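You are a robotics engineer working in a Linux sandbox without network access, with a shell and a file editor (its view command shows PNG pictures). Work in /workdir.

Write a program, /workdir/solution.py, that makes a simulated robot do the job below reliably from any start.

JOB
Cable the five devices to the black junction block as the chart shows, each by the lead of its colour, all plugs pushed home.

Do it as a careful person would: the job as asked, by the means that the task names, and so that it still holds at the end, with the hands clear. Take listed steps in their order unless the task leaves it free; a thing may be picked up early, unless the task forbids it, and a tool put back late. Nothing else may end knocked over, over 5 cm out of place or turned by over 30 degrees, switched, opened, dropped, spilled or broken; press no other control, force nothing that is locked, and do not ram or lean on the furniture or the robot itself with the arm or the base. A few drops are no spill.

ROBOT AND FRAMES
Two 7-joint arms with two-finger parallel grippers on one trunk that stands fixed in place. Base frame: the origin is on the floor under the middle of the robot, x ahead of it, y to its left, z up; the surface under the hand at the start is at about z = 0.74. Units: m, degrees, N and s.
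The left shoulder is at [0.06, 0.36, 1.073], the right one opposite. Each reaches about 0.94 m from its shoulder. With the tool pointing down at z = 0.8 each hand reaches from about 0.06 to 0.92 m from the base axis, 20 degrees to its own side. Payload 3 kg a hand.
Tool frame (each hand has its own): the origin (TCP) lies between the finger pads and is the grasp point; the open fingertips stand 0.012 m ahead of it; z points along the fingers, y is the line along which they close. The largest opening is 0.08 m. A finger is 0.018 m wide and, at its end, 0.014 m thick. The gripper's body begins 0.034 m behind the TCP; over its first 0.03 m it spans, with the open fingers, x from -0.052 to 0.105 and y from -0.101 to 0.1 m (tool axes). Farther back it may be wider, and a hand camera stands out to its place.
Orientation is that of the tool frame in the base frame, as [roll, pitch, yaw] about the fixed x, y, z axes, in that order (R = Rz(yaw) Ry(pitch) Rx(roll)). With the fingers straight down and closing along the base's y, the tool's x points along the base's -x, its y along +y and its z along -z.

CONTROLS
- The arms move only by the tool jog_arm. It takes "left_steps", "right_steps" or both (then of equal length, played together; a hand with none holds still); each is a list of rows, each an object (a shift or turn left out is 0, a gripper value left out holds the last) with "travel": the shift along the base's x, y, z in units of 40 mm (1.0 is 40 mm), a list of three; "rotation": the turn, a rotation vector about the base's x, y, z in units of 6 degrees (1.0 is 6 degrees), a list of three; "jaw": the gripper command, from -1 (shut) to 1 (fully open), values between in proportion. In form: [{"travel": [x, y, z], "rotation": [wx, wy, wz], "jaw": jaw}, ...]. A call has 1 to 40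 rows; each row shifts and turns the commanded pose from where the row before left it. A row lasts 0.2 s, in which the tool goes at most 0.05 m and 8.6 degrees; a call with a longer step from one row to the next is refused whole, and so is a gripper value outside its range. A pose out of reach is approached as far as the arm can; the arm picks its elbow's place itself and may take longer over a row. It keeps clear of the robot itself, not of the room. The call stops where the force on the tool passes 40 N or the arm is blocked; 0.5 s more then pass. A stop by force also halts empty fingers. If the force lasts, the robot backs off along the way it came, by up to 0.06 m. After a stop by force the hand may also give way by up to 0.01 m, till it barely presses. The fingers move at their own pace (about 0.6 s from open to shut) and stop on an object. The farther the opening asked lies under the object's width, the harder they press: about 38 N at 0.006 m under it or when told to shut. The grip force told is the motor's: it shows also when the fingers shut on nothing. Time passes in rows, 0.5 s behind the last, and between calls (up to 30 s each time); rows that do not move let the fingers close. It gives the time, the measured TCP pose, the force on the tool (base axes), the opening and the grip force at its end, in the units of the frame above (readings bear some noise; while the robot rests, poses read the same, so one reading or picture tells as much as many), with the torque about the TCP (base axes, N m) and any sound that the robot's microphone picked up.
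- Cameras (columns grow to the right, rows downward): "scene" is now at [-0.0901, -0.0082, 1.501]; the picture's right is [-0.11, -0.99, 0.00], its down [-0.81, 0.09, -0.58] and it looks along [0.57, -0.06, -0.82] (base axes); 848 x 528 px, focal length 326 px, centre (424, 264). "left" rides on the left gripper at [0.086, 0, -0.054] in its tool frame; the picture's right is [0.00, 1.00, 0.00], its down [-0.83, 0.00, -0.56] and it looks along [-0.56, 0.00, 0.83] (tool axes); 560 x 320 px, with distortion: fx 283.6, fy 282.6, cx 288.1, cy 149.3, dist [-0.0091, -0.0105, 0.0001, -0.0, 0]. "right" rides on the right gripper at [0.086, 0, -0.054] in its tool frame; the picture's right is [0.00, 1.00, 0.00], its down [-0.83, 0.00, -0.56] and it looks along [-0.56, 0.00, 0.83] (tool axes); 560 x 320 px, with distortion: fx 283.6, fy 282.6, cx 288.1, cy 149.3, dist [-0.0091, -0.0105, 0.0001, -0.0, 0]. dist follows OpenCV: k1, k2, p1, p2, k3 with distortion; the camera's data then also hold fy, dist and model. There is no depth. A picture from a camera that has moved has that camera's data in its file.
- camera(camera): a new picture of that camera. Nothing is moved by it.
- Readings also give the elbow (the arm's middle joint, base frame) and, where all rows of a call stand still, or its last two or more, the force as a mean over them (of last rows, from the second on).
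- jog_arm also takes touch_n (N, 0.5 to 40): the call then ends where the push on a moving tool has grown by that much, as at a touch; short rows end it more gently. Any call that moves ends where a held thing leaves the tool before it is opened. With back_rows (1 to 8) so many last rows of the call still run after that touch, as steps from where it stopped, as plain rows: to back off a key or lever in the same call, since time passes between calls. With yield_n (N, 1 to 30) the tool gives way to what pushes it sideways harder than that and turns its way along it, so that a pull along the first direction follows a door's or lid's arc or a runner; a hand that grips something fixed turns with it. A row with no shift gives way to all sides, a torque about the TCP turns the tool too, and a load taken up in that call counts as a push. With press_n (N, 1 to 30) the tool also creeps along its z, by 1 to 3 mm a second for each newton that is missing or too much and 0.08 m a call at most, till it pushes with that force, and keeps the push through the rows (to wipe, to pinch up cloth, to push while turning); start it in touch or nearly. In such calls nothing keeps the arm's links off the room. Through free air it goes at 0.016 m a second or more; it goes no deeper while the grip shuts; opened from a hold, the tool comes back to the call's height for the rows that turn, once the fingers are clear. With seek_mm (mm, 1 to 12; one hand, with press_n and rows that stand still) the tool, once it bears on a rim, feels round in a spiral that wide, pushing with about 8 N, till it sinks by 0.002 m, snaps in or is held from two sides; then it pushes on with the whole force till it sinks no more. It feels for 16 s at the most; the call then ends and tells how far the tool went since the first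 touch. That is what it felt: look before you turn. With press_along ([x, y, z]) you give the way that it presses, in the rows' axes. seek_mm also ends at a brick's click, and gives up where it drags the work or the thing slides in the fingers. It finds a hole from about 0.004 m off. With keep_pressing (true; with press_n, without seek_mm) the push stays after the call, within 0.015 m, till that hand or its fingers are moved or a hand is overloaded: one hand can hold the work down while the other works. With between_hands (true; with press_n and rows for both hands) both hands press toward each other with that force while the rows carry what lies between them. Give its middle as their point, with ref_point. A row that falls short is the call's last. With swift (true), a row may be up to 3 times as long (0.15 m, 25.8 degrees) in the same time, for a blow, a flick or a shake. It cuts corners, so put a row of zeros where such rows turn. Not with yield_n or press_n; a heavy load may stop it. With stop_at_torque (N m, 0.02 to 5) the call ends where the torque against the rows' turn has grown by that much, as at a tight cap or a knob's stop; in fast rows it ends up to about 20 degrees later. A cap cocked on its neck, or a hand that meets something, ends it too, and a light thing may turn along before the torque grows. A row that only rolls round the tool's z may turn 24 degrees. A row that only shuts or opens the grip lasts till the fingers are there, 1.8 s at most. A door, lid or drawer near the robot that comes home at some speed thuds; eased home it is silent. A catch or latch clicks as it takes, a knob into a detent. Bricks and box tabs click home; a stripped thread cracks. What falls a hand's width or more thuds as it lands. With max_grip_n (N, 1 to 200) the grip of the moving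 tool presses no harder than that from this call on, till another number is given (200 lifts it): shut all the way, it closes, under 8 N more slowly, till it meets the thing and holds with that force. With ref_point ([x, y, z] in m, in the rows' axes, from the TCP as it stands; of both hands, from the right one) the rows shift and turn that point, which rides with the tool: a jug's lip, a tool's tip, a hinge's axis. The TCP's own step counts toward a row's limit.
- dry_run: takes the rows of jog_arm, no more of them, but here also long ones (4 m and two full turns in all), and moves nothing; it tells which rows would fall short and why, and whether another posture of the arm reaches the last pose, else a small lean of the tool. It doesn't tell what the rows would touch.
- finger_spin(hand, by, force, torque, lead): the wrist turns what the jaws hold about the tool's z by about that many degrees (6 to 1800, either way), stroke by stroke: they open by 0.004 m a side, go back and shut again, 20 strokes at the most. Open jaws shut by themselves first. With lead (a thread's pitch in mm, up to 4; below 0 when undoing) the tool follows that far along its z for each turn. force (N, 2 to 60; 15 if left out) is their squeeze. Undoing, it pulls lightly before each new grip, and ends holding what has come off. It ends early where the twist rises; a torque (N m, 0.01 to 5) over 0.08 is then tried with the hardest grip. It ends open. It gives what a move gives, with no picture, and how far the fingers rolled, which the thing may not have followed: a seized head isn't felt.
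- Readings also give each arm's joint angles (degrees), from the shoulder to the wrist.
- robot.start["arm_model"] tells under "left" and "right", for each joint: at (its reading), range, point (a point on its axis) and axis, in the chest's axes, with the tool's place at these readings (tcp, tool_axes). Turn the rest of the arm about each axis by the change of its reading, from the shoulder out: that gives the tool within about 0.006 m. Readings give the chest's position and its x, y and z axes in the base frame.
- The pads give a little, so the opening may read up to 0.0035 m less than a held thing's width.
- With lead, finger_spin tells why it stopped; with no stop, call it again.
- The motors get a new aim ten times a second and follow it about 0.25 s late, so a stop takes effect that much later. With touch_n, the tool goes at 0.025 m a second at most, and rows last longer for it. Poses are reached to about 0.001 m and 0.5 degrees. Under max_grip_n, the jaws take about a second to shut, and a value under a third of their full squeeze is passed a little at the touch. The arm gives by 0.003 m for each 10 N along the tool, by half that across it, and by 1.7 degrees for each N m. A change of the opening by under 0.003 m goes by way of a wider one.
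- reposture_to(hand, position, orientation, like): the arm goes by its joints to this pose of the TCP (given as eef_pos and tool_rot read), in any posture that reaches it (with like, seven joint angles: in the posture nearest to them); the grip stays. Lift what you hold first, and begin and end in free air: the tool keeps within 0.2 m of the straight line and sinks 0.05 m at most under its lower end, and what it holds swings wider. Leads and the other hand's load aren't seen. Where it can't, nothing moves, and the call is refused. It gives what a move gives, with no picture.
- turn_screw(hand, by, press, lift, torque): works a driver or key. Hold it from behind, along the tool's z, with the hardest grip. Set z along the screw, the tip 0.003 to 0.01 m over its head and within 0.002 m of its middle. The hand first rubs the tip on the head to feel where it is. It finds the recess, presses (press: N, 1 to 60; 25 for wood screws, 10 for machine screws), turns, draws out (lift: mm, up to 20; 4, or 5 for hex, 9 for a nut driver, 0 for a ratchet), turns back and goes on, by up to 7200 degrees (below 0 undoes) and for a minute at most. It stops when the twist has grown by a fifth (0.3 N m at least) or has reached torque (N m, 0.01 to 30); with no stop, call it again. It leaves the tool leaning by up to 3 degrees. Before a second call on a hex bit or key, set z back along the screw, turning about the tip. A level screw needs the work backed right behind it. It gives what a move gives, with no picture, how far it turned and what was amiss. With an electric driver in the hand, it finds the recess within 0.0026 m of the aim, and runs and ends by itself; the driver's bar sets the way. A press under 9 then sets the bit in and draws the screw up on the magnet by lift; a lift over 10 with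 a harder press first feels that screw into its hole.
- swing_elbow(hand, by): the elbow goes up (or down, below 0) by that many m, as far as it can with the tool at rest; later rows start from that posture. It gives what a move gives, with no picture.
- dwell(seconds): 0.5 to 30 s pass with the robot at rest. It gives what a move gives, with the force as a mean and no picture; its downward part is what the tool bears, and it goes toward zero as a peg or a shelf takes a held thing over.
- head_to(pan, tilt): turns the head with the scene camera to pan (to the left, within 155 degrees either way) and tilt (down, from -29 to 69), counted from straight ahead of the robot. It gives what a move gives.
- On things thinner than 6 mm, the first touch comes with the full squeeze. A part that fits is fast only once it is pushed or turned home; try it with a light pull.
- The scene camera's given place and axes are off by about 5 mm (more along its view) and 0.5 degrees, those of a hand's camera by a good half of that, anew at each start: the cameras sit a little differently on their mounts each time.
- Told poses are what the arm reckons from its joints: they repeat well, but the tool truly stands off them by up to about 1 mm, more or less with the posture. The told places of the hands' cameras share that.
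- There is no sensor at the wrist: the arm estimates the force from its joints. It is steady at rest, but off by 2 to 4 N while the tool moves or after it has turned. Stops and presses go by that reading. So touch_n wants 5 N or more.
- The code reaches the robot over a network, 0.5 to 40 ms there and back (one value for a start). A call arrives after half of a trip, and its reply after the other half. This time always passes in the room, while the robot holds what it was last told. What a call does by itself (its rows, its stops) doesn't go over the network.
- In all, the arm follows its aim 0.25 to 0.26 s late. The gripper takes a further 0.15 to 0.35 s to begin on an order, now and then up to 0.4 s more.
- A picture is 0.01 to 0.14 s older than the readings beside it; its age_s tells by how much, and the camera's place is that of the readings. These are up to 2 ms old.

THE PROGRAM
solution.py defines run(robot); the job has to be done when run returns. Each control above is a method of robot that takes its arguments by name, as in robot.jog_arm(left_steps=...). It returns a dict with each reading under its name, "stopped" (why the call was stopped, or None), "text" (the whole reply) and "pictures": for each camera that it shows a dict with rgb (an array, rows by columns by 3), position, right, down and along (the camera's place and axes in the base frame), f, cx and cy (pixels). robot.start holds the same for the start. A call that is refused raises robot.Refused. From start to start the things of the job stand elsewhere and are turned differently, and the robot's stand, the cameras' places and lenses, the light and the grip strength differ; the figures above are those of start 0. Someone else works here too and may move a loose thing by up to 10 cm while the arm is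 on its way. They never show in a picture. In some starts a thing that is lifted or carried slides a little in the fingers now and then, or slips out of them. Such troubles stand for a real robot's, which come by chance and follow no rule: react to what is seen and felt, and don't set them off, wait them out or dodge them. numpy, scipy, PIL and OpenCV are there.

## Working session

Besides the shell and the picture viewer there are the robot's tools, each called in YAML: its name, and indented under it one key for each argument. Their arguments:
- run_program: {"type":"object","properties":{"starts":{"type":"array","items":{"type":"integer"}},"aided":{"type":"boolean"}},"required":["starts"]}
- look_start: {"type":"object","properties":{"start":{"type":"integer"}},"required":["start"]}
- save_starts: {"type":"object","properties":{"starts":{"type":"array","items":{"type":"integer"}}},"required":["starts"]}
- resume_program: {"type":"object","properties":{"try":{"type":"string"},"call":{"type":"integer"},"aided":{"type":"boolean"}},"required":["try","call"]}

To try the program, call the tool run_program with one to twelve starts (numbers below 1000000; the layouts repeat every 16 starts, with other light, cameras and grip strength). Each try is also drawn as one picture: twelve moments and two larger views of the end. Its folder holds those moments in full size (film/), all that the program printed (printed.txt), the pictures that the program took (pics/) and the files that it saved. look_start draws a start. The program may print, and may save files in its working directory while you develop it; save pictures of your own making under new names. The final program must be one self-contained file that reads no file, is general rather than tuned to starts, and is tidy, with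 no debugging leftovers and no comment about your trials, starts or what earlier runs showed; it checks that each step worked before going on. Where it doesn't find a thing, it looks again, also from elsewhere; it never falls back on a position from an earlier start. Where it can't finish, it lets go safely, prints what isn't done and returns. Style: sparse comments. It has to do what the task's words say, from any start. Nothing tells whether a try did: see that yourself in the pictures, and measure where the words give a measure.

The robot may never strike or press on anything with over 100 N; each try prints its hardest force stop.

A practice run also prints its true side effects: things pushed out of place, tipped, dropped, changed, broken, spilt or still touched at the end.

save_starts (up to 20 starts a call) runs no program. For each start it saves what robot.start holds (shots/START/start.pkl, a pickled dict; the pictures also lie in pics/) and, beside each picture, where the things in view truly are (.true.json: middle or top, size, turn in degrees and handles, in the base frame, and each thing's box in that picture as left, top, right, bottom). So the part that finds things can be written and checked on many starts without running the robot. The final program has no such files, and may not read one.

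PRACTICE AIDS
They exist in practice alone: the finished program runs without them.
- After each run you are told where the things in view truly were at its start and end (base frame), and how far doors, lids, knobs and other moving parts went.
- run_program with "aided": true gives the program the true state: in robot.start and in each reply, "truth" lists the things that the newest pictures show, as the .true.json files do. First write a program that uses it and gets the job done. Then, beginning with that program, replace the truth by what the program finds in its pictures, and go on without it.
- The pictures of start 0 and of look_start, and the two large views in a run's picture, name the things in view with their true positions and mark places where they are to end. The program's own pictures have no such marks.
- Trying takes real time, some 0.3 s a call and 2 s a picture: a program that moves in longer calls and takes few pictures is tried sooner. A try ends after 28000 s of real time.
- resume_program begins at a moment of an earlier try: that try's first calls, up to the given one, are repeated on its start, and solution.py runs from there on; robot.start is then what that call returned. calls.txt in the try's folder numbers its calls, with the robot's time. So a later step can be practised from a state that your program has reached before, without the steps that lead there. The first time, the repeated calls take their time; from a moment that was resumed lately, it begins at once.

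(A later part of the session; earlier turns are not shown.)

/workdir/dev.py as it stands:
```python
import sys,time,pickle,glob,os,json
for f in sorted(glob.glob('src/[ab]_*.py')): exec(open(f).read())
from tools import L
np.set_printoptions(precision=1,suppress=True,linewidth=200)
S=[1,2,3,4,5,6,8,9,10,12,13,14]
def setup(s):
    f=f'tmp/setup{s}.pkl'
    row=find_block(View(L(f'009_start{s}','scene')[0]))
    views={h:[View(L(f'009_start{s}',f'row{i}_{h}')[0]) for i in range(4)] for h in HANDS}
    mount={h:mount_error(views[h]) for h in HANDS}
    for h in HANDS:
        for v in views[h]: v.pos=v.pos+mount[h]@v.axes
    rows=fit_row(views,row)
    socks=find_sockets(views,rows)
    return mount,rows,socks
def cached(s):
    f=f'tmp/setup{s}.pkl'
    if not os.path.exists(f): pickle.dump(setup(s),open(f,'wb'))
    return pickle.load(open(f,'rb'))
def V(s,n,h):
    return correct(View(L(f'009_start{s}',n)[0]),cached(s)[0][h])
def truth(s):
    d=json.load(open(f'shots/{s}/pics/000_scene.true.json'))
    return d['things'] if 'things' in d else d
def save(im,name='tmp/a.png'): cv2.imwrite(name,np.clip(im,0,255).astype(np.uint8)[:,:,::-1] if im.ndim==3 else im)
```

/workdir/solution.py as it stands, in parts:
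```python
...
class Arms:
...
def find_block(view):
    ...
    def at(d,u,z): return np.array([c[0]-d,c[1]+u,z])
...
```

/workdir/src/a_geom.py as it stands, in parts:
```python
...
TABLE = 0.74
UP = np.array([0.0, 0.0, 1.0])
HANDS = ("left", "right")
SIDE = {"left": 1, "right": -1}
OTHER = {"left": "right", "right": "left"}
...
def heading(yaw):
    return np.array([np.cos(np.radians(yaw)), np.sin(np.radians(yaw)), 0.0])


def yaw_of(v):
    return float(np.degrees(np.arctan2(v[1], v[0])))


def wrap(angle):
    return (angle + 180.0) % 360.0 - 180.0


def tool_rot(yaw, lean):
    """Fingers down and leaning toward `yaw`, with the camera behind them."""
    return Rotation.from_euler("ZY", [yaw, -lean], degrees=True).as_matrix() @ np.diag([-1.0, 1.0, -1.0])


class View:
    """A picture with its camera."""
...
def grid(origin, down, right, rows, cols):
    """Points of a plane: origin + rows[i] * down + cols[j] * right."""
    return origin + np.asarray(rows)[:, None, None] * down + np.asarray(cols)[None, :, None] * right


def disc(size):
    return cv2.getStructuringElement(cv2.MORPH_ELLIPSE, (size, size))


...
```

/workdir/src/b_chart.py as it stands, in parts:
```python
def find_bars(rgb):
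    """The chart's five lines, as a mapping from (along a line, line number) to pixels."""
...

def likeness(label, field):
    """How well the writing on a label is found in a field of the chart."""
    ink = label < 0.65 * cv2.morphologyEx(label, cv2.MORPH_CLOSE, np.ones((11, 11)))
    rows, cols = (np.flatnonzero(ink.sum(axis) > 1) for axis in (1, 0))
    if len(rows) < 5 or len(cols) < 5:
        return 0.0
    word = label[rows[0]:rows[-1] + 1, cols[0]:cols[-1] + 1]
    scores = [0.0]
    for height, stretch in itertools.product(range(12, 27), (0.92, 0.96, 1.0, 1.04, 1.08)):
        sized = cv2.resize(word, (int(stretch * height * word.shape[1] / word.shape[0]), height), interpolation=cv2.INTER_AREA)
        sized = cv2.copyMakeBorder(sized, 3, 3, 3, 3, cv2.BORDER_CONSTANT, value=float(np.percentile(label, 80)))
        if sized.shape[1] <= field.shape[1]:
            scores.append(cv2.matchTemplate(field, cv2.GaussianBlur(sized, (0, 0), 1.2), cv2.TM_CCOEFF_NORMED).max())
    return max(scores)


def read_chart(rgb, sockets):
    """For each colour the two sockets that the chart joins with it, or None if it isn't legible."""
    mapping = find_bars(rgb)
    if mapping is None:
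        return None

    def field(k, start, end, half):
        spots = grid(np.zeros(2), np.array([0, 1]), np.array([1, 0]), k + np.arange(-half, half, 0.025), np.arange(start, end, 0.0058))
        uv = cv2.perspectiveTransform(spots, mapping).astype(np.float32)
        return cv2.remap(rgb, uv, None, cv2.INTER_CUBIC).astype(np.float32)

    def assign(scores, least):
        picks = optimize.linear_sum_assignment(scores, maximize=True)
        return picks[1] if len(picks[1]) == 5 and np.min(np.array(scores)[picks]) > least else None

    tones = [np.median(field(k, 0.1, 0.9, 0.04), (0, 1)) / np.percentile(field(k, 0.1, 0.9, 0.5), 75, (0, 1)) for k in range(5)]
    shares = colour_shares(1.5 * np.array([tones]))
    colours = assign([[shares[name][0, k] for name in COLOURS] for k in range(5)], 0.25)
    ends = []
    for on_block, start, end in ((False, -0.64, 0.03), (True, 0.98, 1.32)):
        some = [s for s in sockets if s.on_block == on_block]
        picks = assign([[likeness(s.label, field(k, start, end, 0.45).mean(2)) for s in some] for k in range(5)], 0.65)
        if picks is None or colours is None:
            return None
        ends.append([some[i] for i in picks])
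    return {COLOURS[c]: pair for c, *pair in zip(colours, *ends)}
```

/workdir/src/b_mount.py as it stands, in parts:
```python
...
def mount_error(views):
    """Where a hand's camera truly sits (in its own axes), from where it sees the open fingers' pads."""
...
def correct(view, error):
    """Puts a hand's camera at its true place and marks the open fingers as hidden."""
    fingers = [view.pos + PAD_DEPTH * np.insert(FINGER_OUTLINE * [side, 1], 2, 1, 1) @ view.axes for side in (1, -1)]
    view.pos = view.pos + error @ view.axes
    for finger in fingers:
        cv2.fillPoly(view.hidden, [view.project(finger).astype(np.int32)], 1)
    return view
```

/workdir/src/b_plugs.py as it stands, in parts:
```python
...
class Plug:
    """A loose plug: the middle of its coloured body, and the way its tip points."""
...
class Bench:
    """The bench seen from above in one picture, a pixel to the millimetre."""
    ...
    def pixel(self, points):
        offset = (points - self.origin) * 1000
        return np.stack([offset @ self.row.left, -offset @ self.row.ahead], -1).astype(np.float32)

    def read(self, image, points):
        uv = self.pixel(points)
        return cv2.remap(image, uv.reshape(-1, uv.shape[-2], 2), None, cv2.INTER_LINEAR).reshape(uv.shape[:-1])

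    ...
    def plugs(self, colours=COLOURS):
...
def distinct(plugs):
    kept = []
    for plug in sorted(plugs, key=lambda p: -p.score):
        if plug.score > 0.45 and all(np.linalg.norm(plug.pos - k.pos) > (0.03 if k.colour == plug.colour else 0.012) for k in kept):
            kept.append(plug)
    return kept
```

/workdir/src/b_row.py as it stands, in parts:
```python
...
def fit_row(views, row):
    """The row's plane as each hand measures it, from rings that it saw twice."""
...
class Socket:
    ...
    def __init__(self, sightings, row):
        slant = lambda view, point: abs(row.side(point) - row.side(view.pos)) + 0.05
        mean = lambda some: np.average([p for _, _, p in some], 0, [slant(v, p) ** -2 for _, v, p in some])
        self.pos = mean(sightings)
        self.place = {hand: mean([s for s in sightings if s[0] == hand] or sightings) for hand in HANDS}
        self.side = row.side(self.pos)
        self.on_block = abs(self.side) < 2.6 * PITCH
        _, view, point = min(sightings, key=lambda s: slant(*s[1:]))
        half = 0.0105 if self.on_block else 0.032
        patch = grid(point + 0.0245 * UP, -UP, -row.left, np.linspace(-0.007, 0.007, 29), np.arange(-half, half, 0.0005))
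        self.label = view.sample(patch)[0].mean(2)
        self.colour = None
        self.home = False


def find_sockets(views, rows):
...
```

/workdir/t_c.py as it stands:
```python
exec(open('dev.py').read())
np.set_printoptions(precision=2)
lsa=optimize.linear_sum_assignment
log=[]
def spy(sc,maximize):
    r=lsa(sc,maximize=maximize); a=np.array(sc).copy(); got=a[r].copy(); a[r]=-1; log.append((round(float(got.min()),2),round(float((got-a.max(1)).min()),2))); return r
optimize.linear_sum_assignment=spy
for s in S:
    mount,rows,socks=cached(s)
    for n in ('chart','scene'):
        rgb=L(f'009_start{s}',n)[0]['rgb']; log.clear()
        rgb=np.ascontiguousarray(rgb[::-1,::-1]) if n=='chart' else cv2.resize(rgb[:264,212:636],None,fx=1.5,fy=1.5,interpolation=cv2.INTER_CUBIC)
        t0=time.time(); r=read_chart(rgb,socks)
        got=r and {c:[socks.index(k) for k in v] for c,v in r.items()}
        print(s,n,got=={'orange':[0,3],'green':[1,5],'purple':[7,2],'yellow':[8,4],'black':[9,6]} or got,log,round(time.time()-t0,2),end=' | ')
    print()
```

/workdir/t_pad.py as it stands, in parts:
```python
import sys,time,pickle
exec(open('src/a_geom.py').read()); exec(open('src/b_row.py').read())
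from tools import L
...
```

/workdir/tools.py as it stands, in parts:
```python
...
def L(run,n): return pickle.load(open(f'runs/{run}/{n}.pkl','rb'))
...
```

```bash
cd /workdir && cat > t_c2.py <<'EOF'
exec(open('dev.py').read())
o=[]
for s in (1,3,10,14):
    mount,rows,socks=cached(s)
    rgb=np.ascontiguousarray(L(f'009_start{s}','chart')[0]['rgb'][::-1,::-1]); m=find_bars(rgb)
    spots = grid(np.zeros(2), np.array([0, 1]), np.array([1, 0]), np.arange(-0.45, 1.45, 0.025), np.arange(-0.64, 1.32, 0.0058))
    f=cv2.remap(rgb, cv2.perspectiveTransform(spots, m).astype(np.float32), None, cv2.INTER_CUBIC).mean(2)
    lab=np.hstack([np.pad(k.label,2) for k in socks]); lab=np.pad(lab,((0,len(f)-len(lab)),(0,0)))
    o.append(np.hstack([f,lab]))
save(np.vstack(o))
EOF
python t_c2.py
```

```text
[ WARN:0@0.403] global loadsave.cpp:1063 imwrite_ Unsupported depth image for selected encoder is fallbacked to CV_8U.
```

View /workdir/tmp/a.png

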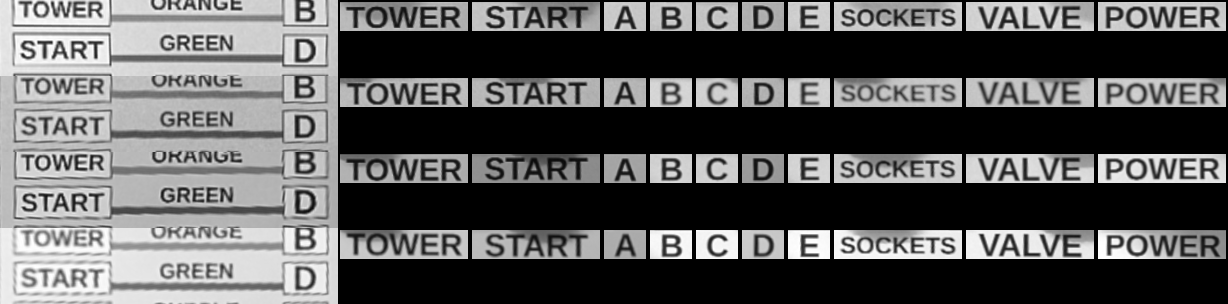

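```bash
cd /workdir && python - <<'EOF'
p='src/b_chart.py'
s=open(p).read()
a=s.index('def likeness'); b=s.index('def read_chart')
s=s[:a]+'''def writing(label):
    """A label's letters, cut out and freed of shadows."""
    flat = label / cv2.morphologyEx(label, cv2.MORPH_CLOSE, np.ones((9, 9)))
    stats = cv2.connectedComponentsWithStats((flat < 0.65).astype(np.uint8))[2][1:]
    letters = stats[(stats[:, 3] > 9) & (stats[:, 3] < 25) & (stats[:, 2] > 5)]
    if not len(letters):
        return flat
    top, bottom = int(np.median(letters[:, 1])), int(np.median(letters[:, 1] + letters[:, 3]))
    return flat[top:bottom, letters[:, 0].min():(letters[:, 0] + letters[:, 2]).max()]


def likeness(word, field):
    scores = [0.0]
    for height, stretch in itertools.product(range(12, 25), (0.88, 0.92, 0.96, 1.0, 1.04)):
        sized = cv2.resize(word, (int(stretch * height * word.shape[1] / word.shape[0]), height), interpolation=cv2.INTER_AREA)
        sized = cv2.GaussianBlur(np.pad(sized, 2, constant_values=1), (0, 0), 1.2)
        if sized.shape[1] <= field.shape[1]:
            scores.append(cv2.matchTemplate(field, sized, cv2.TM_CCOEFF_NORMED).max())
    return max(scores)


'''+s[b:]
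s=s.replace('''        picks = assign([[likeness(s.label, field(k, start, end, 0.45).mean(2)) for s in some] for k in range(5)], 0.65)
''','''        fields = [field(k - 0.18, start, end, 0.45).mean(2) for k in range(5)]
        picks = assign([[likeness(writing(s.label), f) for s in some] for f in fields], 0.7)
''')
open(p,'w').write(s)
p='src/b_row.py'
s=open(p).read()
s=s.replace("np.linspace(-0.007, 0.007, 29)","np.linspace(-0.0075, 0.0075, 31)").replace("0.0105 if self.on_block else 0.032","0.0105 if self.on_block else 0.0325")
open(p,'w').write(s)
EOF
rm tmp/setup*.pkl; python t_c.py
```

```text
1 chart True [(1.0, 1.0), (0.9, 0.12), (0.94, 0.19)] 0.82 | 1 scene True [(0.91, 0.91), (0.84, 0.14), (0.94, 0.15)] 0.85 | 
2 chart True [(1.0, 1.0), (0.89, 0.14), (0.94, 0.18)] 0.86 | 2 scene True [(0.88, 0.88), (0.85, 0.12), (0.94, 0.16)] 0.79 | 
3 chart True [(1.0, 1.0), (0.86, 0.12), (0.93, 0.18)] 0.77 | 3 scene True [(1.0, 1.0), (0.78, 0.13), (0.93, 0.16)] 0.83 | 
4 chart True [(1.0, 1.0), (0.86, 0.13), (0.89, 0.15)] 0.85 | 4 scene True [(0.62, 0.62), (0.8, 0.13), (0.91, 0.14)] 0.82 | 
5 chart True [(1.0, 1.0), (0.87, 0.13), (0.95, 0.18)] 0.87 | 5 scene True [(1.0, 1.0), (0.83, 0.11), (0.9, 0.15)] 0.92 | 
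6 chart True [(1.0, 1.0), (0.93, 0.14), (0.95, 0.16)] 0.8 | 6 scene True [(1.0, 1.0), (0.88, 0.13), (0.92, 0.16)] 0.82 | 
8 chart True [(1.0, 1.0), (0.89, 0.14), (0.95, 0.16)] 0.88 | 8 scene True [(1.0, 1.0), (0.83, 0.15), (0.92, 0.13)] 0.87 | 
9 chart True [(1.0, 1.0), (0.94, 0.16), (0.96, 0.17)] 0.83 | 9 scene True [(1.0, 1.0), (0.88, 0.15), (0.89, 0.17)] 0.88 | 
10 chart True [(1.0, 1.0), (0.87, 0.12), (0.95, 0.2)] 0.77 | 10 scene True [(1.0, 1.0), (0.87, 0.13), (0.92, 0.17)] 0.86 | 
12 chart True [(1.0, 1.0), (0.92, 0.17), (0.97, 0.19)] 0.88 | 12 scene True [(1.0, 1.0), (0.85, 0.15), (0.92, 0.15)] 0.91 | 
13 chart True [(1.0, 1.0), (0.91, 0.14), (0.95, 0.18)] 0.89 | 13 scene True [(0.93, 0.93), (0.82, 0.14), (0.9, 0.14)] 0.85 | 
14 chart True [(1.0, 1.0), (0.93, 0.13), (0.96, 0.19)] 0.78 | 14 scene True [(1.0, 1.0), (0.78, 0.12), (0.91, 0.14)] 0.8 | 
```

```bash
cd /workdir && grep -n -A32 "^def run" runs/008_start0/solution.py | cut -c1-200; grep -i -m6 -E "seek|sank|snap" runs/008_start0/printed.txt | cut -c1-330; python -c "
import pickle
d=pickle.load(open('shots/1/start.pkl','rb')); print([k for k in d])"; grep -n "dry_run" -A3 runs/007_start0/solution.py runs/006_start0/solution.py runs/005_start0/solution.py| head -8 | cut -c1-200
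```

```text
35:def run(robot):
36-    b = Bot(robot)
37-    b.go('left', [0.45, 0.5, 1.08], DOWN)
38-    h='right'; lean=20
39-    yaw=-90
40-    d=rz(yaw)[:,0]
41-    g=np.array([0.379,-0.255,0.7552])-0.008*d
42-    R=tool_R(yaw,lean)
43-    b.go(h, g+[0,0,0.08], R, jaw=-0.3)
44-    b.go(h, g, R, step=0.01,touch_n=8)
45-    b.last=robot.jog_arm(right_steps=[dict(jaw=-1)]); b.say(h)
46-    b.go(h, g+[0,0,0.06], R, step=0.02)
47-    R=tool_R(0,lean)
48-    home=np.array([0.5293,-0.0905,0.782+0.0077])
49-    b.say=lambda h:None
50-    def st(tag):
51-        r=b.last
52-        print('  ',tag,np.round((np.array(r['right_eef_pos'])-home)*1000,1),r['right_wrist_force'],r['right_width'],r.get('heard'),r['stopped'])
53-    def pull():
54-        for i in range(12):
55-            r=b.last=robot.jog_arm(right_steps=[dict(travel=[-0.0375,0,0]),{},{}])
56-            if verbose: st('pull')
57-            if r['right_eef_pos'][0]<home[0]-0.008: break
58-    verbose=True
59-    for dy,dz,dyaw,dp in [(0,0,0,0),(1.5,0,0,0),(-2.5,0,0,0),(0,1.5,0,0),(0,-1.5,0,0),(0,2.5,0,0),(0,-2.5,0,0),(3.5,0,0,0),(0,4,0,0),(0,0,5,0),(0,0,0,5),(0,0,0,-5),(0,0,0,10),(0,0,10,0)]:
60-        print('offset',dy,dz,dyaw,dp)
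61-        Rr=tool_R(dyaw,lean+dp)
62-        tip=np.array([0.036,0,-0.0077])
63-        p=home+tip+[-0.018,dy/1000,dz/1000]-Rr@R.T@tip
64-        b.go(h,p,Rr,step=0.02); b.go(h,p,Rr); st('pre')
65-        b.last=robot.jog_arm(right_steps=[dict(travel=(Rr@R.T@[0.075,0,0]).tolist())]*9,touch_n=20); st('push')
66-        if not b.last.get('heard'):
67-            b.go(h,p+[0.004,0,0],Rr); st('back')
   push [ 0.  -0.4 -0.3] [-0.8, 3.6, -4.3] 0.0137 snap stopped in row 9 (right hand): the force on the tool changed by as much as was asked; the commanded pose now lies on the row's line, as far along as the tool got
   push [-1.   0.  -0.4] [-5.6, -3.2, 0.6] 0.0137 snap stopped in row 9 (right hand): the force on the tool changed by as much as was asked; the commanded pose now lies on the row's line, as far along as the tool got
   seek [-0.5 -0.4  0.8] [1.5, -0.5, -1.0] 0.0137 snap stopped in row 5 (right hand): it sank and bears again, or is held from two sides; the commanded pose is now the measured one
['time_s: 46.5', "right joints allow a turn about the tool's z of: [140.0, -300.0]", 'the right tool went since the first touch: [0.0072, 0.0002, 0.0005]', 'heard: snap', 'stopped in row 5 (right hand): it sank and bears again, or is held from two sides; the commanded pose is now the measured one']
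   push [0.3 0.  0.6] [-0.6, -0.1, 0.0] 0.0137 snap stopped in row 9 (right hand): the force on the tool changed by as much as was asked; the commanded pose now lies on the row's line, as far along as the tool got
   push [-0.2  0.1 -0.9] [-1.7, 0.8, 2.1] 0.0137 snap stopped in row 9 (right hand): the force on the tool changed by as much as was asked; the commanded pose now lies on the row's line, as far along as the tool got
['stopped', 'text', 'time_s', 'left_eef_pos', 'left_tool_rot', 'left_wrist_force', 'left_ft_torque', 'left_width', 'left_grasp_force', 'left_joint angles', 'left_elbow', 'right_eef_pos', 'right_tool_rot', 'right_wrist_force', 'right_ft_torque', 'right_width', 'right_grasp_force', 'right_joint angles', 'right_elbow', 'chest position', 'chest axes', 'head pan, tilt', 'pictures', 'arm_model']
runs/007_start0/solution.py:54:                r=robot.dry_run(**{h+'_steps':path_rows(p0,R0,way)})
runs/007_start0/solution.py-55-                if first: print(r); first=False
runs/007_start0/solution.py-56-                print(h,x,y,yaw,ys,'%.2f'%(time.time()-t),r['text'].replace('\n',' | ')[:300])
```

```bash
cd /workdir && cat > src/c_arms.py <<'EOF'


class Arms:
    """Moves the hands along paths and keeps the latest readings.

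    A path lists poses (position, rotation, and optionally an opening to take on the way) and bare openings.
    """

    def __init__(self, robot):
        self.robot = robot
        self.now = robot.start
        self.aim = {hand: self.pose(hand) for hand in HANDS}

    def pose(self, hand):
        rot = Rotation.from_euler("xyz", self.now[hand + "_tool_rot"], degrees=True)
        return np.array(self.now[hand + "_eef_pos"], float), rot.as_matrix()

    def width(self, hand):
        return self.now[hand + "_width"]

    def joints(self, hand):
        return np.array(self.now[hand + "_joint angles"])

    def rows(self, hand, path, step):
        pos, rot = self.aim[hand]
        rows = []
        for item in path:
            if np.isscalar(item):
                rows.append({"jaw": item / 0.04 - 1})
                continue
            shift = item[0] - pos
            spin = Rotation.from_matrix(item[1] @ rot.T).as_rotvec(degrees=True)
            n = int(max(np.linalg.norm(shift) / step, np.linalg.norm(spin) / (175 * max(step, 0.02)))) + 1
            jaw = {"jaw": item[2] / 0.04 - 1} if len(item) > 2 else {}
            rows += [{"travel": list(shift / n / 0.04), "rotation": list(spin / n / 6), **jaw}] * n
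            pos, rot = item[:2]
        return rows

    def calls(self, paths, step):
        plans = {hand: self.rows(hand, path, step) for hand, path in paths.items()}
        length = max(map(len, plans.values()))
        return [{hand + "_steps": (rows + [{}] * length)[first:min(first + 40, length)] for hand, rows in plans.items()}
                for first in range(0, length, 40)]

    def note(self, reply, goals=None):
        self.now = reply
        for hand in HANDS:
            pos, rot = self.pose(hand)
            goal = (goals or {}).get(hand, self.aim[hand])
            if reply["stopped"] or not self.is_at(hand, goal):
                self.aim[hand] = pos, rot
            else:
                self.aim[hand] = (pos + goal[0]) / 2, Rotation.from_matrix([rot, goal[1]]).mean().as_matrix()
        return reply

    def move(self, paths, step=0.048, **options):
        """Plays the paths together. True if every hand has arrived."""
        for steps in self.calls(paths, step):
            reply = self.robot.jog_arm(**steps, **options)
            if reply["stopped"]:
                break
        goals = {hand: item for hand, path in paths.items() for item in path if not np.isscalar(item)}
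        self.note(reply, goals)
        return not reply["stopped"] and all(self.is_at(hand, goal) for hand, goal in goals.items())

    def can_follow(self, paths):
        try:
            return "fall short" not in self.robot.dry_run(**self.calls(paths, 0.5)[0])["text"]
        except self.robot.Refused:
            return False

    def reposture(self, hand, pose, like):
        angles = Rotation.from_matrix(pose[1]).as_euler("xyz", degrees=True)
        try:
            self.note(self.robot.reposture_to(hand=hand, position=list(pose[0]), orientation=list(angles), like=list(like)))
        except self.robot.Refused:
            return False
        self.aim[hand] = self.pose(hand)
        return self.is_at(hand, pose)

    def is_at(self, hand, goal):
        pos, rot = self.pose(hand)
        return np.linalg.norm(pos - goal[0]) < 0.004 and Rotation.from_matrix(rot @ goal[1].T).magnitude() < 0.05

    def look(self, camera):
        return View(self.robot.camera(camera=camera)["pictures"][camera])
EOF
cat > src/b_zgrasp.py <<'EOF'


TIP = 0.034
NOSE_IN = 0.0115


def hand_shape(opening):
    """Points on the fingers, and on the rest of the hand, in the tool's frame."""
    fingers = [(x, side * (opening / 2 + y), z) for x in (-0.009, 0.009) for side in (1, -1)
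               for y, z in ((0, 0.012), (0.014, 0.012), (0, -0.01), (0.016, -0.01), (0.012, -0.022), (0.028, -0.022))]
    body = [(x, y, z) for x in (-0.022, 0.0, 0.028) for y in np.arange(-0.1, 0.101, 0.01) for z in (-0.034, -0.1)]
    boxes = [(x, y, z) for x, z in ((-0.052, -0.046), (-0.052, -0.085), (0.06, -0.04), (0.094, -0.048)) for y in (-0.018, 0, 0.018)]
    return np.array(fingers), np.array(body + boxes)


def collides(pos, rot, opening, row, sockets):
    fingers, rest = (pos + part @ rot.T for part in hand_shape(opening))
    points = np.vstack([fingers, rest])
    depth, side, height = row.depth(points), row.side(points), points[:, 2] - TABLE
    sides = [s.side for s in sockets]
    along_row = (side < max(sides) + 0.05) & (side > min(sides) - 0.05)
    hit = along_row & (((depth < 0.002) & (height < 0.083)) | ((depth < -0.0095) & (height < 0.225)))
    for socket in sockets:
        if socket.home:
            hit |= (np.abs(side - socket.side) < 0.01) & (height < np.interp(depth, (0.04, 0.05, 0.08, 0.081), (0.051, 0.046, 0.04, -1)))
    return bool(hit.any() or rest[:, 2].min() < TABLE + 0.016)


class Grasp:
    """A way to take a plug. With a `final` one it can be plugged in; the others only serve to move it."""

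    def __init__(self, kind, pos, yaw, lean, opening, cost):
        self.kind, self.pos, self.yaw, self.lean, self.opening, self.cost = kind, pos, yaw, lean, opening, cost
        self.rot = tool_rot(yaw, lean)
        self.final = kind == "final"

    def pose(self, above=0.0):
        return self.pos + above * UP, self.rot


def area(centre, yaw, along, across):
    return grid(centre, heading(yaw), heading(yaw + 90), np.arange(*along, 0.001), np.arange(*across, 0.001))


class Surroundings:
    """How high other leads lie around a plug, in mm."""

    def __init__(self, bench, plug, others):
        self.bench = bench
        offset = bench.points - plug.pos
        along, across = offset @ plug.way, np.abs(offset @ plug.left)
        own = (along > -0.075) & (along < TIP + 0.006) & (across < np.interp(along, (-0.075, -0.022, 0.026), (0.02, 0.012, 0.0125)))
        foreign = np.max([bench.shares[c] for c in TINTS if c != plug.colour], 0) > 0.5
        black = cv2.morphologyEx((bench.shares["black"] > 0.85).astype(np.uint8), cv2.MORPH_OPEN, disc(3)) > 0
        if plug.colour == "black":
            lying = foreign | (black & ~own)
        else:
            lying = foreign | ((bench.shares[plug.colour] > 0.5) & ~own) | (black & ~(own & (along > 0.008)))
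        self.height = 5 * cv2.morphologyEx(lying.astype(np.float32), cv2.MORPH_OPEN, np.ones((2, 2)))
        for other in others:
            outline = [other.pos + a * other.way + b * other.left for a, b in
                       ((-0.014, -0.008), (0.025, -0.008), (TIP, -0.005), (TIP, 0.005), (0.025, 0.008), (-0.014, 0.008))]
            cv2.fillPoly(self.height, [bench.pixel(np.array(outline)).astype(np.int32)], 15)

    def amount(self, centre, yaw, along, across, above=0):
        """Square centimetres covered higher than that, on both sides of a line."""
        sides = [self.bench.read(self.height, area(centre, yaw, along, span)) for span in (across, (-across[1], -across[0]))]
        return sum(float((side > above + 1).sum()) for side in sides) / 100


def grasps(plug, around):
    """The ways to take a plug, each with a cost for what is in the way."""
    ground = plug.pos * [1, 1, 0] + TABLE * UP
    lifted = around.amount(plug.pos, plug.yaw, (-0.026, 0.03), (0, 0.01))
    options = []
    for kind, turn, lean, shifts, base in (("final", 0, 20, (-0.003, -0.007), 0.0),
                                           ("side", 0, 4, (0, -0.006, 0.007, 0.014), 1.0),
                                           ("side", 180, 4, (0, 0.007), 1.3)):
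        for shift in shifts:
            centre = ground + shift * plug.way
            under = lambda across, above=0: around.amount(centre, plug.yaw, (-0.012, 0.012), across, above)
            cost = base + 20 * abs(shift - shifts[0]) + 3 * under((0, 0.03), 10) + 2 * under((0, 0.006))
            gap = 0.0012
            if under((0.006, 0.029)) > 0.15:
                gap, cost = 0.0048, cost + 0.3
            if kind == "final" and lifted > 0.2:
                cost += 2
            rise = gap + 0.012 * np.cos(np.radians(lean)) + 0.009 * np.sin(np.radians(lean))
            options.append(Grasp(kind, centre + rise * UP, plug.yaw + turn, lean, 0.027, cost))
    for turn, (lean, short) in itertools.product((90, -90), ((12, 0), (20, 0), (26, 0.002), (30, 0.004))):
        yaw = plug.yaw + turn
        centre = ground + 0.009 * plug.way
        cost = 1.6 + lean / 100 + abs(wrap(yaw)) / 300 + 1.5 * around.amount(centre, yaw, (-0.01, 0.012), (0.016, 0.048), 10)
        rise = 0.0112 + 0.012 / np.cos(np.radians(lean)) - short * np.tan(np.radians(lean))
        options.append(Grasp("ends", centre - short * heading(yaw) + rise * UP, yaw, lean, 0.066, cost))
    return options
EOF
cat > src/d_job.py <<'EOF'


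HOME_JOINTS = (0.0, 0.0, 0.0, 125.0, 0.0, 60.0, 0.0)
OPEN = 0.08


class Job:
    def __init__(self, robot):
        self.robot = robot
        self.arms = Arms(robot)
        self.mount = {hand: np.zeros(3) for hand in HANDS}
        self.posture = {}
        self.sockets, self.ends = [], {}
        self.setbacks = collections.Counter()

    def look(self, hand):
        return correct(self.arms.look(hand), self.mount[hand])

    @staticmethod
    def parked(hand):
        return np.array([0.42, 0.6 * SIDE[hand], 1.08]), tool_rot(0, 0), OPEN

    def learn_layout(self):
        self.arms.move({hand: [self.parked(hand)] for hand in HANDS})
        for pan, tilt in ((0, 48), (12, 42), (-12, 54)):
            self.arms.note(self.robot.head_to(pan=pan, tilt=tilt))
            scene = self.arms.look("scene")
            self.row = find_block(scene)
            if self.row and self.measure_sockets(pan / 400):
                return self.learn_chart(scene)
            self.arms.move({hand: [self.lifted(hand), self.parked(hand)] for hand in HANDS})
        return False

    def scan_poses(self, shift):
        for sides in ((0.32, 0.0), (0.16, -0.16), (0.0, -0.32)):
            yield {hand: (self.row.at(0.065, side + shift, TABLE + 0.13), tool_rot(self.row.yaw, 13), OPEN) for hand, side in zip(HANDS, sides)}

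    def measure_sockets(self, shift):
        views = {hand: [] for hand in HANDS}
        for poses in self.scan_poses(shift):
            self.arms.move({hand: [pose] for hand, pose in poses.items()})
            for hand in HANDS:
                views[hand].append(self.arms.look(hand))
        for hand in HANDS:
            self.mount[hand] = mount_error(views[hand] + [View(self.robot.start["pictures"][hand])])
            for view in views[hand]:
                correct(view, self.mount[hand])
        rows = fit_row(views, self.row)
        sockets = find_sockets(views, rows) if rows else []
        if sorted(s.on_block for s in sockets) != [False] * 5 + [True] * 5:
            return False
        self.row, self.sockets = rows["left"], sockets
        return True

    def learn_chart(self, scene):
        height, width = scene.rgb.shape[:2]
        upper = scene.rgb[:height // 2 + 20, width // 5:-width // 5]
        self.ends = read_chart(cv2.resize(upper, None, fx=1.5, fy=1.5, interpolation=cv2.INTER_CUBIC), self.sockets)
        for hand, depth, side in (("left", 0.13, 0.03), ("right", 0.13, -0.1), ("left", 0.08, 0.15), ("right", 0.2, 0.0)):
            if self.ends:
                break
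            self.withdraw()
            self.arms.move({hand: [(self.row.at(depth, side, 1.17), tool_rot(0, 32))], OTHER[hand]: [self.parked(OTHER[hand])]})
            self.ends = read_chart(cv2.rotate(self.look(hand).rgb, cv2.ROTATE_180), self.sockets)
        for colour, pair in (self.ends or {}).items():
            for socket in pair:
                socket.colour = colour
        return bool(self.ends)

    def lifted(self, hand):
        pos, rot = self.arms.aim[hand]
        back = max(0.06 - self.row.depth(pos), 0) if self.row else 0
        return pos + max(TABLE + 0.1 - pos[2], 0) * UP - min(back, 0.02) * heading(0), rot

    def withdraw(self, variant=0):
        """Both hands up to where they overlook the bench, in an easy posture."""
        depth, side, z = ((0.19, 0.3, 1.055), (0.17, 0.22, 1.0), (0.2, 0.42, 1.08))[variant % 3]
        poses = {hand: (self.row.at(depth, side * SIDE[hand], z), tool_rot(0, -15), OPEN) for hand in HANDS}
        self.arms.move({hand: [self.lifted(hand), poses[hand]] for hand in HANDS})
        for hand in HANDS:
            if not self.arms.is_at(hand, poses[hand]) or np.abs(self.arms.joints(hand) - HOME_JOINTS).max() > 75:
                self.arms.move({hand: [self.lifted(hand), OPEN]})
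                self.arms.reposture(hand, poses[hand], HOME_JOINTS)

    def is_loose(self, plug):
        return not any(s.home and s.colour == plug.colour and self.row.depth(plug.pos) < 0.025
                       and abs(self.row.side(plug.pos) - s.side) < 0.04 and abs(plug.way @ self.row.left) < 0.6 for s in self.sockets)

    def survey(self, variant):
        self.withdraw(variant)
        self.benches = {hand: Bench(self.look(hand), self.row, (0, 0.31), sorted((-0.07 * SIDE[hand], 0.66 * SIDE[hand]))) for hand in HANDS}
        found = [p for p in distinct([p for bench in self.benches.values() for p in bench.plugs()]) if self.is_loose(p)]
        self.loose = []
        for colour, pair in self.ends.items():
            wanted = sum(not s.home for s in pair)
            self.loose += [p for p in found if p.colour == colour and p.score > 0.55][:wanted]

    def near_hand(self, pos):
        return "left" if self.row.side(pos) > 0 else "right"

    def socket_for(self, plug):
        free = sorted((s for s in self.ends[plug.colour] if not s.home), key=lambda s: s.side)
        mates = [p for p in self.loose if p.colour == plug.colour and p is not plug]
        leftward = plug.pos - mates[0].pos if mates else plug.way
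        return free[-1] if leftward @ self.row.left > 0 else free[0]

    def order_cost(self, plug, socket):
        """Block ends first, and no loop over a plug that still lies loose."""
        mate = next(s for s in self.ends[plug.colour] if s is not socket)
        low, high = sorted((socket.side, mate.side if mate.home else socket.side))
        cost = max(abs(low), abs(high)) if mate.home else 0.5 if socket.on_block else 2.5
        for other in self.loose:
            if other.colour != plug.colour and low - 0.06 < self.row.side(other.pos) < high + 0.06:
                cost += 1.5 * (self.row.depth(other.pos) < (0.25 if mate.home else 0.17))
        return cost

    def options(self, plug, socket, bench, others):
        options = grasps(plug, Surroundings(bench, plug, others))
        for grasp in options:
            grasp.cost += 0.8 * self.setbacks[socket, grasp.kind]
        clear = lambda pos, rot, opening: not collides(pos, rot, opening, self.row, self.sockets)
        return sorted((g for g in options if clear(*g.pose(), g.opening)), key=lambda g: g.cost)

    def hover(self, plug, grasp):
        for back, lean in ((0.0, 4), (0.03, 8), (0.05, 14), (0.07, 20)):
            pose = plug.pos + 0.112 * UP - back * heading(grasp.yaw), tool_rot(grasp.yaw, lean), OPEN
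            if not collides(*pose, self.row, self.sockets):
                break
        return pose

    def seat(self, hand, plug, grasp, socket):
        """The hand's pose when the plug is home."""
        reach = TIP + (plug.pos - grasp.pos) @ plug.way
        return socket.place[hand] - (reach - NOSE_IN) * self.row.ahead + (grasp.pos - plug.pos)[2] * UP, tool_rot(self.row.yaw, grasp.lean)

    def carry_path(self, hand, plug, grasp, socket):
        pos, rot = self.seat(hand, plug, grasp, socket)
        ahead = self.row.ahead
        path = [grasp.pose(0.045), (pos - 0.075 * ahead + 0.032 * UP, rot), (pos - 0.035 * ahead + 0.008 * UP, rot), (pos - 0.019 * ahead, rot)]
        if abs(wrap(grasp.yaw)) > 120:
            path.insert(1, (path[0][0], tool_rot(np.sign(wrap(grasp.yaw)) * 90, grasp.lean)))
        return path

    def free_spot(self, plug, socket):
        """A place nearby where the plug would lie clear of the other leads."""
        bench = self.benches[self.near_hand(plug.pos)]
        around = Surroundings(bench, plug, [p for p in self.loose if p is not plug])
        own = cv2.dilate(bench.shares[plug.colour], disc(5)) > 0.3
        room = cv2.distanceTransform((((around.height == 0) | own) & bench.seen).astype(np.uint8), cv2.DIST_L2, 3) / 1000
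        spots = bench.points[::6, ::6]
        depth, side = self.row.depth(spots), self.row.side(spots)
        mate = next(s for s in self.ends[plug.colour] if s is not socket)
        best = np.inf, None
        for turn in (0, -20, 20, -40, 40):
            way = heading(plug.yaw + turn)
            lack = np.max([need - bench.read(room, spots + along * way) for along, need in ((-0.04, 0.014), (-0.01, 0.038), (0.008, 0.036), (0.03, 0.018))], 0)
            shift = spots - plug.pos
            cost = 120 * np.maximum(lack, 0) + 4 * np.linalg.norm(shift, axis=2) + 4 * np.maximum(-shift @ plug.way, 0) + abs(turn) / 100
            cost += 100 * np.maximum(0.13 - depth, 0) + 10 * np.maximum(depth - 0.22, 0) + 20 * np.maximum(0.37 - spots[..., 0], 0)
            cost += 50 * np.maximum(np.abs(side) - 0.52, 0) + 2 * abs(way @ self.row.left) * 0 + 3 * max(-way @ self.row.ahead, 0)
            if mate.home:
                cost += 100 * np.maximum(np.hypot(depth - 0.03, side - mate.side) - 0.45, 0)
            if cost.min() < best[0]:
                best = cost.min(), Plug(plug.colour, spots[np.unravel_index(cost.argmin(), cost.shape)], plug.yaw + turn)
        return best[1]

    def shift_path(self, plug, grasp, spot):
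        turn = Rotation.from_euler("z", spot.yaw - plug.yaw, degrees=True).as_matrix()
        pos, rot = spot.pos + turn @ (grasp.pos - plug.pos), turn @ grasp.rot
        away = 0.012 * self.row.ahead * (self.row.depth(plug.pos) < 0.06)
        return [(grasp.pos + 0.028 * UP - away, grasp.rot), (pos + 0.028 * UP, rot), (pos + 0.012 * UP, rot), (pos, rot)]

    def choose(self):
        """The next plug to take, with its socket, a hand that reaches, and the kind of grasp."""
        choices = []
        for plug in self.loose:
            socket = self.socket_for(plug)
            bench = self.benches[self.near_hand(plug.pos)]
            kinds = set()
            for grasp in self.options(plug, socket, bench, [p for p in self.loose if p is not plug]):
                if (grasp.kind, grasp.yaw) not in kinds:
                    kinds.add((grasp.kind, grasp.yaw))
                    middle = (plug.pos + socket.pos) / 2 if grasp.final else plug.pos
                    for hand in HANDS:
                        across = max(-middle[1] * SIDE[hand], 0)
                        choices.append((0.6 * grasp.cost + self.order_cost(plug, socket) + 3 * across, plug, socket, grasp, hand))
        for _, plug, socket, grasp, hand in sorted(choices, key=lambda c: c[0])[:24]:
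            onward = self.carry_path(hand, plug, grasp, socket) if grasp.final else self.shift_path(plug, grasp, self.free_spot(plug, socket))
            if self.arms.can_follow({hand: [self.hover(plug, grasp), grasp.pose()] + onward, OTHER[hand]: [self.parked(OTHER[hand])]}):
                return hand, plug, socket, grasp
        return None

    def close_look(self, hand, plug, socket, planned):
        """Finds the plug again from just above it, and settles the grasp."""
        if not self.arms.move({hand: [self.hover(plug, planned)], OTHER[hand]: [self.parked(OTHER[hand])]}):
            return None
        depth, side = self.row.depth(plug.pos), self.row.side(plug.pos)
        bench = Bench(self.look(hand), self.row, (depth - 0.09, depth + 0.09), (side - 0.09, side + 0.09))
        seen = [p for p in bench.plugs() if self.is_loose(p)]
        same = [p for p in seen if p.colour == plug.colour and np.linalg.norm(p.pos - plug.pos) < 0.025 and p.way @ plug.way > 0.9]
        if not same:
            return None
        others = [p for p in seen if p is not same[0] and p.score > 0.55]
        for grasp in self.options(same[0], socket, bench, others):
            if abs(wrap(grasp.yaw - planned.yaw)) < 30 and (planned.final or not grasp.final):
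                return same[0], grasp
        return None

    def take(self, hand, grasp):
        move = self.arms.move
        if not move({hand: [(*grasp.pose(0.06), grasp.opening), grasp.pose(0.02)]}):
            return False
        move({hand: [grasp.pose()]}, step=0.008, touch_n=7)
        if self.arms.pose(hand)[0][2] > grasp.pos[2] + 0.006:
            return False
        grasp.pos = self.arms.pose(hand)[0]
        move({hand: [0.0]}, max_grip_n=12 if grasp.kind == "ends" else 200)
        least, most = {"final": (0.0122, 0.0156), "side": (0.011, 0.018), "ends": (0.024, 0.058)}[grasp.kind]
        if least < self.arms.width(hand) < most:
            return True
        move({hand: [grasp.opening]})
        return False

    def holding(self, hand):
        return self.arms.width(hand) > 0.009

    def put_down(self, hand, grasp, path):
        self.arms.move({hand: path[:-1]}, step=0.03)
        held = self.holding(hand)
        if held:
            self.arms.move({hand: [(self.arms.aim[hand][0] * [1, 1, 0] + path[-1][0][2] * UP, self.arms.aim[hand][1])]}, step=0.008, touch_n=6)
        self.arms.move({hand: [grasp.opening]})
        return held

    def push_home(self, hand, seat):
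        pos, rot = seat
        ahead = self.row.ahead
        arrived = lambda: "snap" in str(self.arms.now.get("heard")) and (pos - self.arms.pose(hand)[0]) @ ahead < 0.006
        self.arms.move({hand: [(pos + 0.006 * ahead, rot)]}, step=0.003, touch_n=20)
        for spiral in (6, 10):
            if arrived() or not self.holding(hand):
                break
            self.arms.move({hand: [(pos - 0.015 * ahead, rot)]})
            self.arms.note(self.robot.jog_arm(**{hand + "_steps": [{}] * 5}, press_n=18, seek_mm=spiral, press_along=list(ahead)))
        return arrived()

    def plug_in(self, hand, plug, grasp, socket):
        path = self.carry_path(hand, plug, grasp, socket)
        if self.arms.move({hand: path}) and self.holding(hand) and self.push_home(hand, self.seat(hand, plug, grasp, socket)):
            socket.home = True
            self.arms.move({hand: [0.03]})
            return True
        if self.holding(hand):
            spot = self.free_spot(plug, socket)
            self.put_down(hand, grasp, path[-1:0:-1] + self.shift_path(plug, grasp, spot)[1:])
        return False

    def attempt(self, hand, plug, socket, grasp):
        closer = self.close_look(hand, plug, socket, grasp)
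        if closer is None:
            self.setbacks[socket, grasp.kind] += 0.5
            return
        plug, grasp = closer
        if not self.take(hand, grasp):
            self.setbacks[socket, grasp.kind] += 1
        elif grasp.final:
            self.setbacks[socket, grasp.kind] += 0.5 * (not self.plug_in(hand, plug, grasp, socket))
        else:
            self.setbacks[socket, grasp.kind] += 0.3 if self.put_down(hand, grasp, self.shift_path(plug, grasp, self.free_spot(plug, socket))) else 1

    def work(self):
        idle = 0
        for _ in range(36):
            self.survey(idle)
            if all(s.home for s in self.sockets):
                break
            choice = self.choose()
            idle = 0 if choice else idle + 1
            if choice:
                self.attempt(*choice)
            elif idle > 3:
                break
        self.withdraw()


def run(robot):
    job = Job(robot)
    if not job.learn_layout():
        print("Not done: the sockets or the chart could not be made out.")
        return
    job.work()
    for socket in job.sockets:
        if not socket.home:
            print(f"Not done: the {socket.colour} lead's {'block' if socket.on_block else 'device'} end.")
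EOF
sed -i '1i import collections' src/a_geom.py
cat > devtail.py <<'EOF'


import pickle as _pk, time as _time
np.set_printoptions(precision=3, suppress=True, linewidth=200)
_LOG = []
def _log(*a):
    with open('log.txt', 'a') as f: print(*a, file=f)
def _d(j, p): return 'd%.3f u%.3f' % (j.row.depth(p), j.row.side(p))
_N = [0]
def _wrap(cls, name, after):
    f = getattr(cls, name)
    def g(self, *a, **k):
        r = f(self, *a, **k); after(self, r, *a, **k); return r
    setattr(cls, name, g)
def _look(self, v, cam):
    _N[0] += 1; _pk.dump(v, open('v%03d.pkl' % _N[0], 'wb'))
_wrap(Arms, 'look', _look)
def _move(self, ok, paths, *a, **k):
    if not ok or self.now.get('heard'):
        _log('    move', list(paths), k, 'ok' if ok else 'SHORT', self.now.get('heard'), str(self.now['stopped'])[:110], [(self.pose(h)[0], self.joints(h).round()) for h in paths] if not k else '')
_wrap(Arms, 'move', _move)
_wrap(Arms, 'reposture', lambda s, r, h, *a: _log('    reposture', h, r, s.joints(h).round(), s.now['time_s']))
_wrap(Arms, 'can_follow', lambda s, r, paths: r or _log('    cannot follow', list(paths)[0], list(paths.values())[0][1][0], round(yaw_of(-list(paths.values())[0][1][1][:, 0]))))
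def _sv(j, r, v):
    _log('T%.0f survey v%d' % (j.arms.now['time_s'], _N[0]), ' '.join('%s(%.0f,%.0f,%.0f|%.2f)' % (p.colour[:2], 1000 * j.row.depth(p.pos), 1000 * j.row.side(p.pos), p.yaw, p.score) for p in j.loose))
    _pk.dump((j.row, j.mount, j.sockets), open('state%03d.pkl' % _N[0], 'wb'))
_wrap(Job, 'survey', _sv)
_wrap(Job, 'choose', lambda j, r: _log('  choose', r and (r[0], r[1].colour, _d(j, r[1].pos), 'to %.3f' % r[2].side, r[3].kind, round(r[3].yaw), round(float(r[3].cost), 2))))
_wrap(Job, 'close_look', lambda j, r, h, p, *a: _log('  close v%d' % _N[0], r and ('off', ((r[0].pos - p.pos) * 1000).round(1), round(float(r[0].score), 2), r[1].kind, r[1].lean, 'z%.4f' % r[1].pos[2], round(float(r[1].cost), 2))))
_wrap(Job, 'take', lambda j, r, h, g: _log('  take', r, 'w', j.arms.width(h), 'z%.4f' % j.arms.pose(h)[0][2]))
_wrap(Job, 'put_down', lambda j, r, h, g, path: _log('  put', r, _d(j, j.arms.pose(h)[0]), 'z%.4f' % j.arms.pose(h)[0][2]))
_wrap(Job, 'push_home', lambda j, r, h, seat: _log('  push', r, ((j.arms.pose(h)[0] - seat[0]) * 1000).round(1), 'w', j.arms.width(h), j.arms.now.get('heard'), str(j.arms.now['stopped'])[:70], j.arms.joints(h).round()))
_wrap(Job, 'learn_layout', lambda j, r: _log('layout', r, j.row and j.row.centre, {h: (m * 1000).round(1) for h, m in j.mount.items()}, j.arms.now['time_s']))
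def _end(j, r):
    for poses in j.scan_poses(0):
        j.arms.move({h: [p] for h, p in poses.items()})
        for h in HANDS: j.look(h)
    j.withdraw()
    print('time', j.arms.now['time_s'], 'home', sum(s.home for s in j.sockets), 'cpu', round(_time.process_time()))
_wrap(Job, 'work', _end)
EOF
cat > build.sh <<'EOF'
#!/bin/bash
cd /workdir
cat src/*.py > solution.py
if [ "$1" != final ]; then cat devtail.py >> solution.py; fi
python -m py_compile solution.py && wc -l solution.py
EOF
chmod +x build.sh; ./build.sh
cat > t_j.py <<'EOF'
exec(open('dev.py').read())
exec(open('src/c_arms.py').read()); exec(open('src/d_job.py').read())
class FA:
    def can_follow(self,p): return True
for s in S[:12]:
    mount,rows,socks=cached(s)
    j=Job.__new__(Job); j.row=rows['left']; j.sockets=socks; j.setbacks=collections.Counter(); j.arms=FA()
    j.ends={c:[socks[i] for i in v] for c,v in {'orange':[0,3],'green':[1,5],'purple':[7,2],'yellow':[8,4],'black':[9,6]}.items()}
    j.withdraw=lambda v:None; j.look=lambda h:V(s,'survey_'+h,h)
    t0=time.time(); j.survey(0); t1=time.time(); c=j.choose(); t2=time.time()
    o=[]
    for p in j.loose:
        g=j.options(p,j.socket_for(p),j.benches[j.near_hand(p.pos)],[q for q in j.loose if q is not p])
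        o.append('%s%s%.0f:%s'%(p.colour[0],'RL'[int(p.pos[1]>0)],j.row.depth(p.pos)*1000,g and '%s%.1f'%(g[0].kind[0],g[0].cost)))
    print(s,' '.join(o),'->',c[0],c[1].colour,c[3].kind,round(t1-t0,1),round(t2-t1,1))
EOF
python t_j.py
```

```text
915 solution.py
1 oL95:e1.7 oR17:e1.9 gL258:f0.0 gR272:f0.0 pR192:f0.0 pL171:f0.3 yL110:s1.3 yR39:e1.8 bR210:f0.3 bL166:f0.0 -> right green final 1.1 0.1
2 oL89:e1.7 oR46:e1.7 gL243:f0.0 gR229:f0.0 pL176:f0.0 pR165:f0.0 yR99:e1.7 yL61:e1.7 bL114:f0.0 bR111:s1.3 -> right green final 1.2 0.1
3 oL58:e1.8 oR56:e1.9 gL241:f0.3 gR195:f0.0 pL40:e1.8 pR141:f0.0 yL102:e1.7 yR28:[] bL232:f0.0 bR126:f0.3 -> right green final 1.2 0.1
4 oL85:e1.7 oR48:e1.7 gL269:f0.0 gR261:f0.0 pL62:e1.8 pR168:f0.0 yL116:f0.0 yR76:e1.7 bL177:f0.0 bR205:f0.0 -> right green final 1.1 0.1
5 oR148:f0.0 oL39:e1.8 gR272:f0.0 gL275:f0.0 pR174:f0.0 pL194:f0.0 yR45:e1.7 yL147:f0.0 bR209:f0.3 bL231:f0.0 -> right orange final 1.1 0.1
6 oL52:e1.7 oR26:e1.8 gR124:f0.0 gL250:f0.0 pR61:e1.7 pL22:[] yR79:e1.7 yL91:e1.7 bL218:f0.0 bR230:f0.0 -> right green final 1.3 0.1
8 oL105:f0.0 oR82:e1.7 gR242:f0.0 gL278:f0.0 pR186:f0.0 pL239:f0.0 yL39:e1.8 yR26:e1.8 bL159:f0.0 bR38:e1.8 -> right green final 1.0 0.1
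9 oL88:e1.8 oR32:e1.8 gR210:f0.0 gL278:f0.0 pL131:f0.0 pR161:f0.0 yR80:e1.7 yL35:e1.8 bL254:f0.0 bR236:s1.3 -> right green final 1.1 0.1
10 oR54:e1.7 oL47:e1.7 gL253:f0.0 gR249:f0.0 pL160:f0.3 pR201:f0.0 yL29:e1.8 yR75:e1.7 bL130:f0.0 bR153:f0.0 -> right green final 1.1 0.1
12 oL151:f0.0 oR15:[] gR238:f0.0 gL250:s1.0 pR126:f0.0 pL227:f0.3 yL90:e1.7 yR39:e1.8 bL213:f0.0 bR161:f0.3 -> right green final 1.1 0.1
13 oR125:f0.0 oL152:f0.0 gR243:f0.0 gL249:f0.0 pL105:s1.0 pR38:e1.8 yR83:e1.7 yL57:e1.7 bL200:f0.0 bR131:f0.0 -> right orange final 1.0 0.1
14 oR86:e1.7 oL57:e1.7 gR273:f0.0 gL263:f0.0 pL86:e1.7 pR27:e1.8 yR135:f0.0 yL153:f0.3 bL150:f0.0 bR224:f0.0 -> right green final 1.3 0.1
```

```bash
cd /workdir && python - <<'EOF'
p='src/b_zgrasp.py'
s=open(p).read()
s=s.replace('''    for turn, (lean, short) in itertools.product((90, -90), ((12, 0), (20, 0), (26, 0.002), (30, 0.004))):
        yaw = plug.yaw + turn
        centre = ground + 0.009 * plug.way
        cost = 1.6 + lean / 100 + abs(wrap(yaw)) / 300 + ''','''    for turn, skew, (lean, short) in itertools.product((90, -90), (0, 10, 20), ((12, 0), (20, 0), (26, 0.002), (30, 0.004))):
        yaw = wrap(plug.yaw + turn)
        yaw -= np.clip(yaw, -skew, skew)
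        centre = ground + 0.009 * plug.way
        cost = 1.6 + lean / 100 + skew / 40 + abs(yaw) / 300
        cost += ''')
open(p,'w').write(s)
p='src/d_job.py'
s=open(p).read()
s=s.replace("(grasp.kind, grasp.yaw) not in kinds","(grasp.kind, round(wrap(grasp.yaw - plug.yaw) / 90)) not in kinds").replace("kinds.add((grasp.kind, grasp.yaw))","kinds.add((grasp.kind, round(wrap(grasp.yaw - plug.yaw) / 90)))")
open(p,'w').write(s)
EOF
./build.sh; wc -l src/*; python t_j.py | grep -o "[a-z][LR][0-9]*:\[\]"
```

```text
917 solution.py
   84 src/a_geom.py
   76 src/b_chart.py
   34 src/b_mount.py
   98 src/b_plugs.py
  107 src/b_row.py
   98 src/b_zgrasp.py
   86 src/c_arms.py
  294 src/d_job.py
  877 total
```

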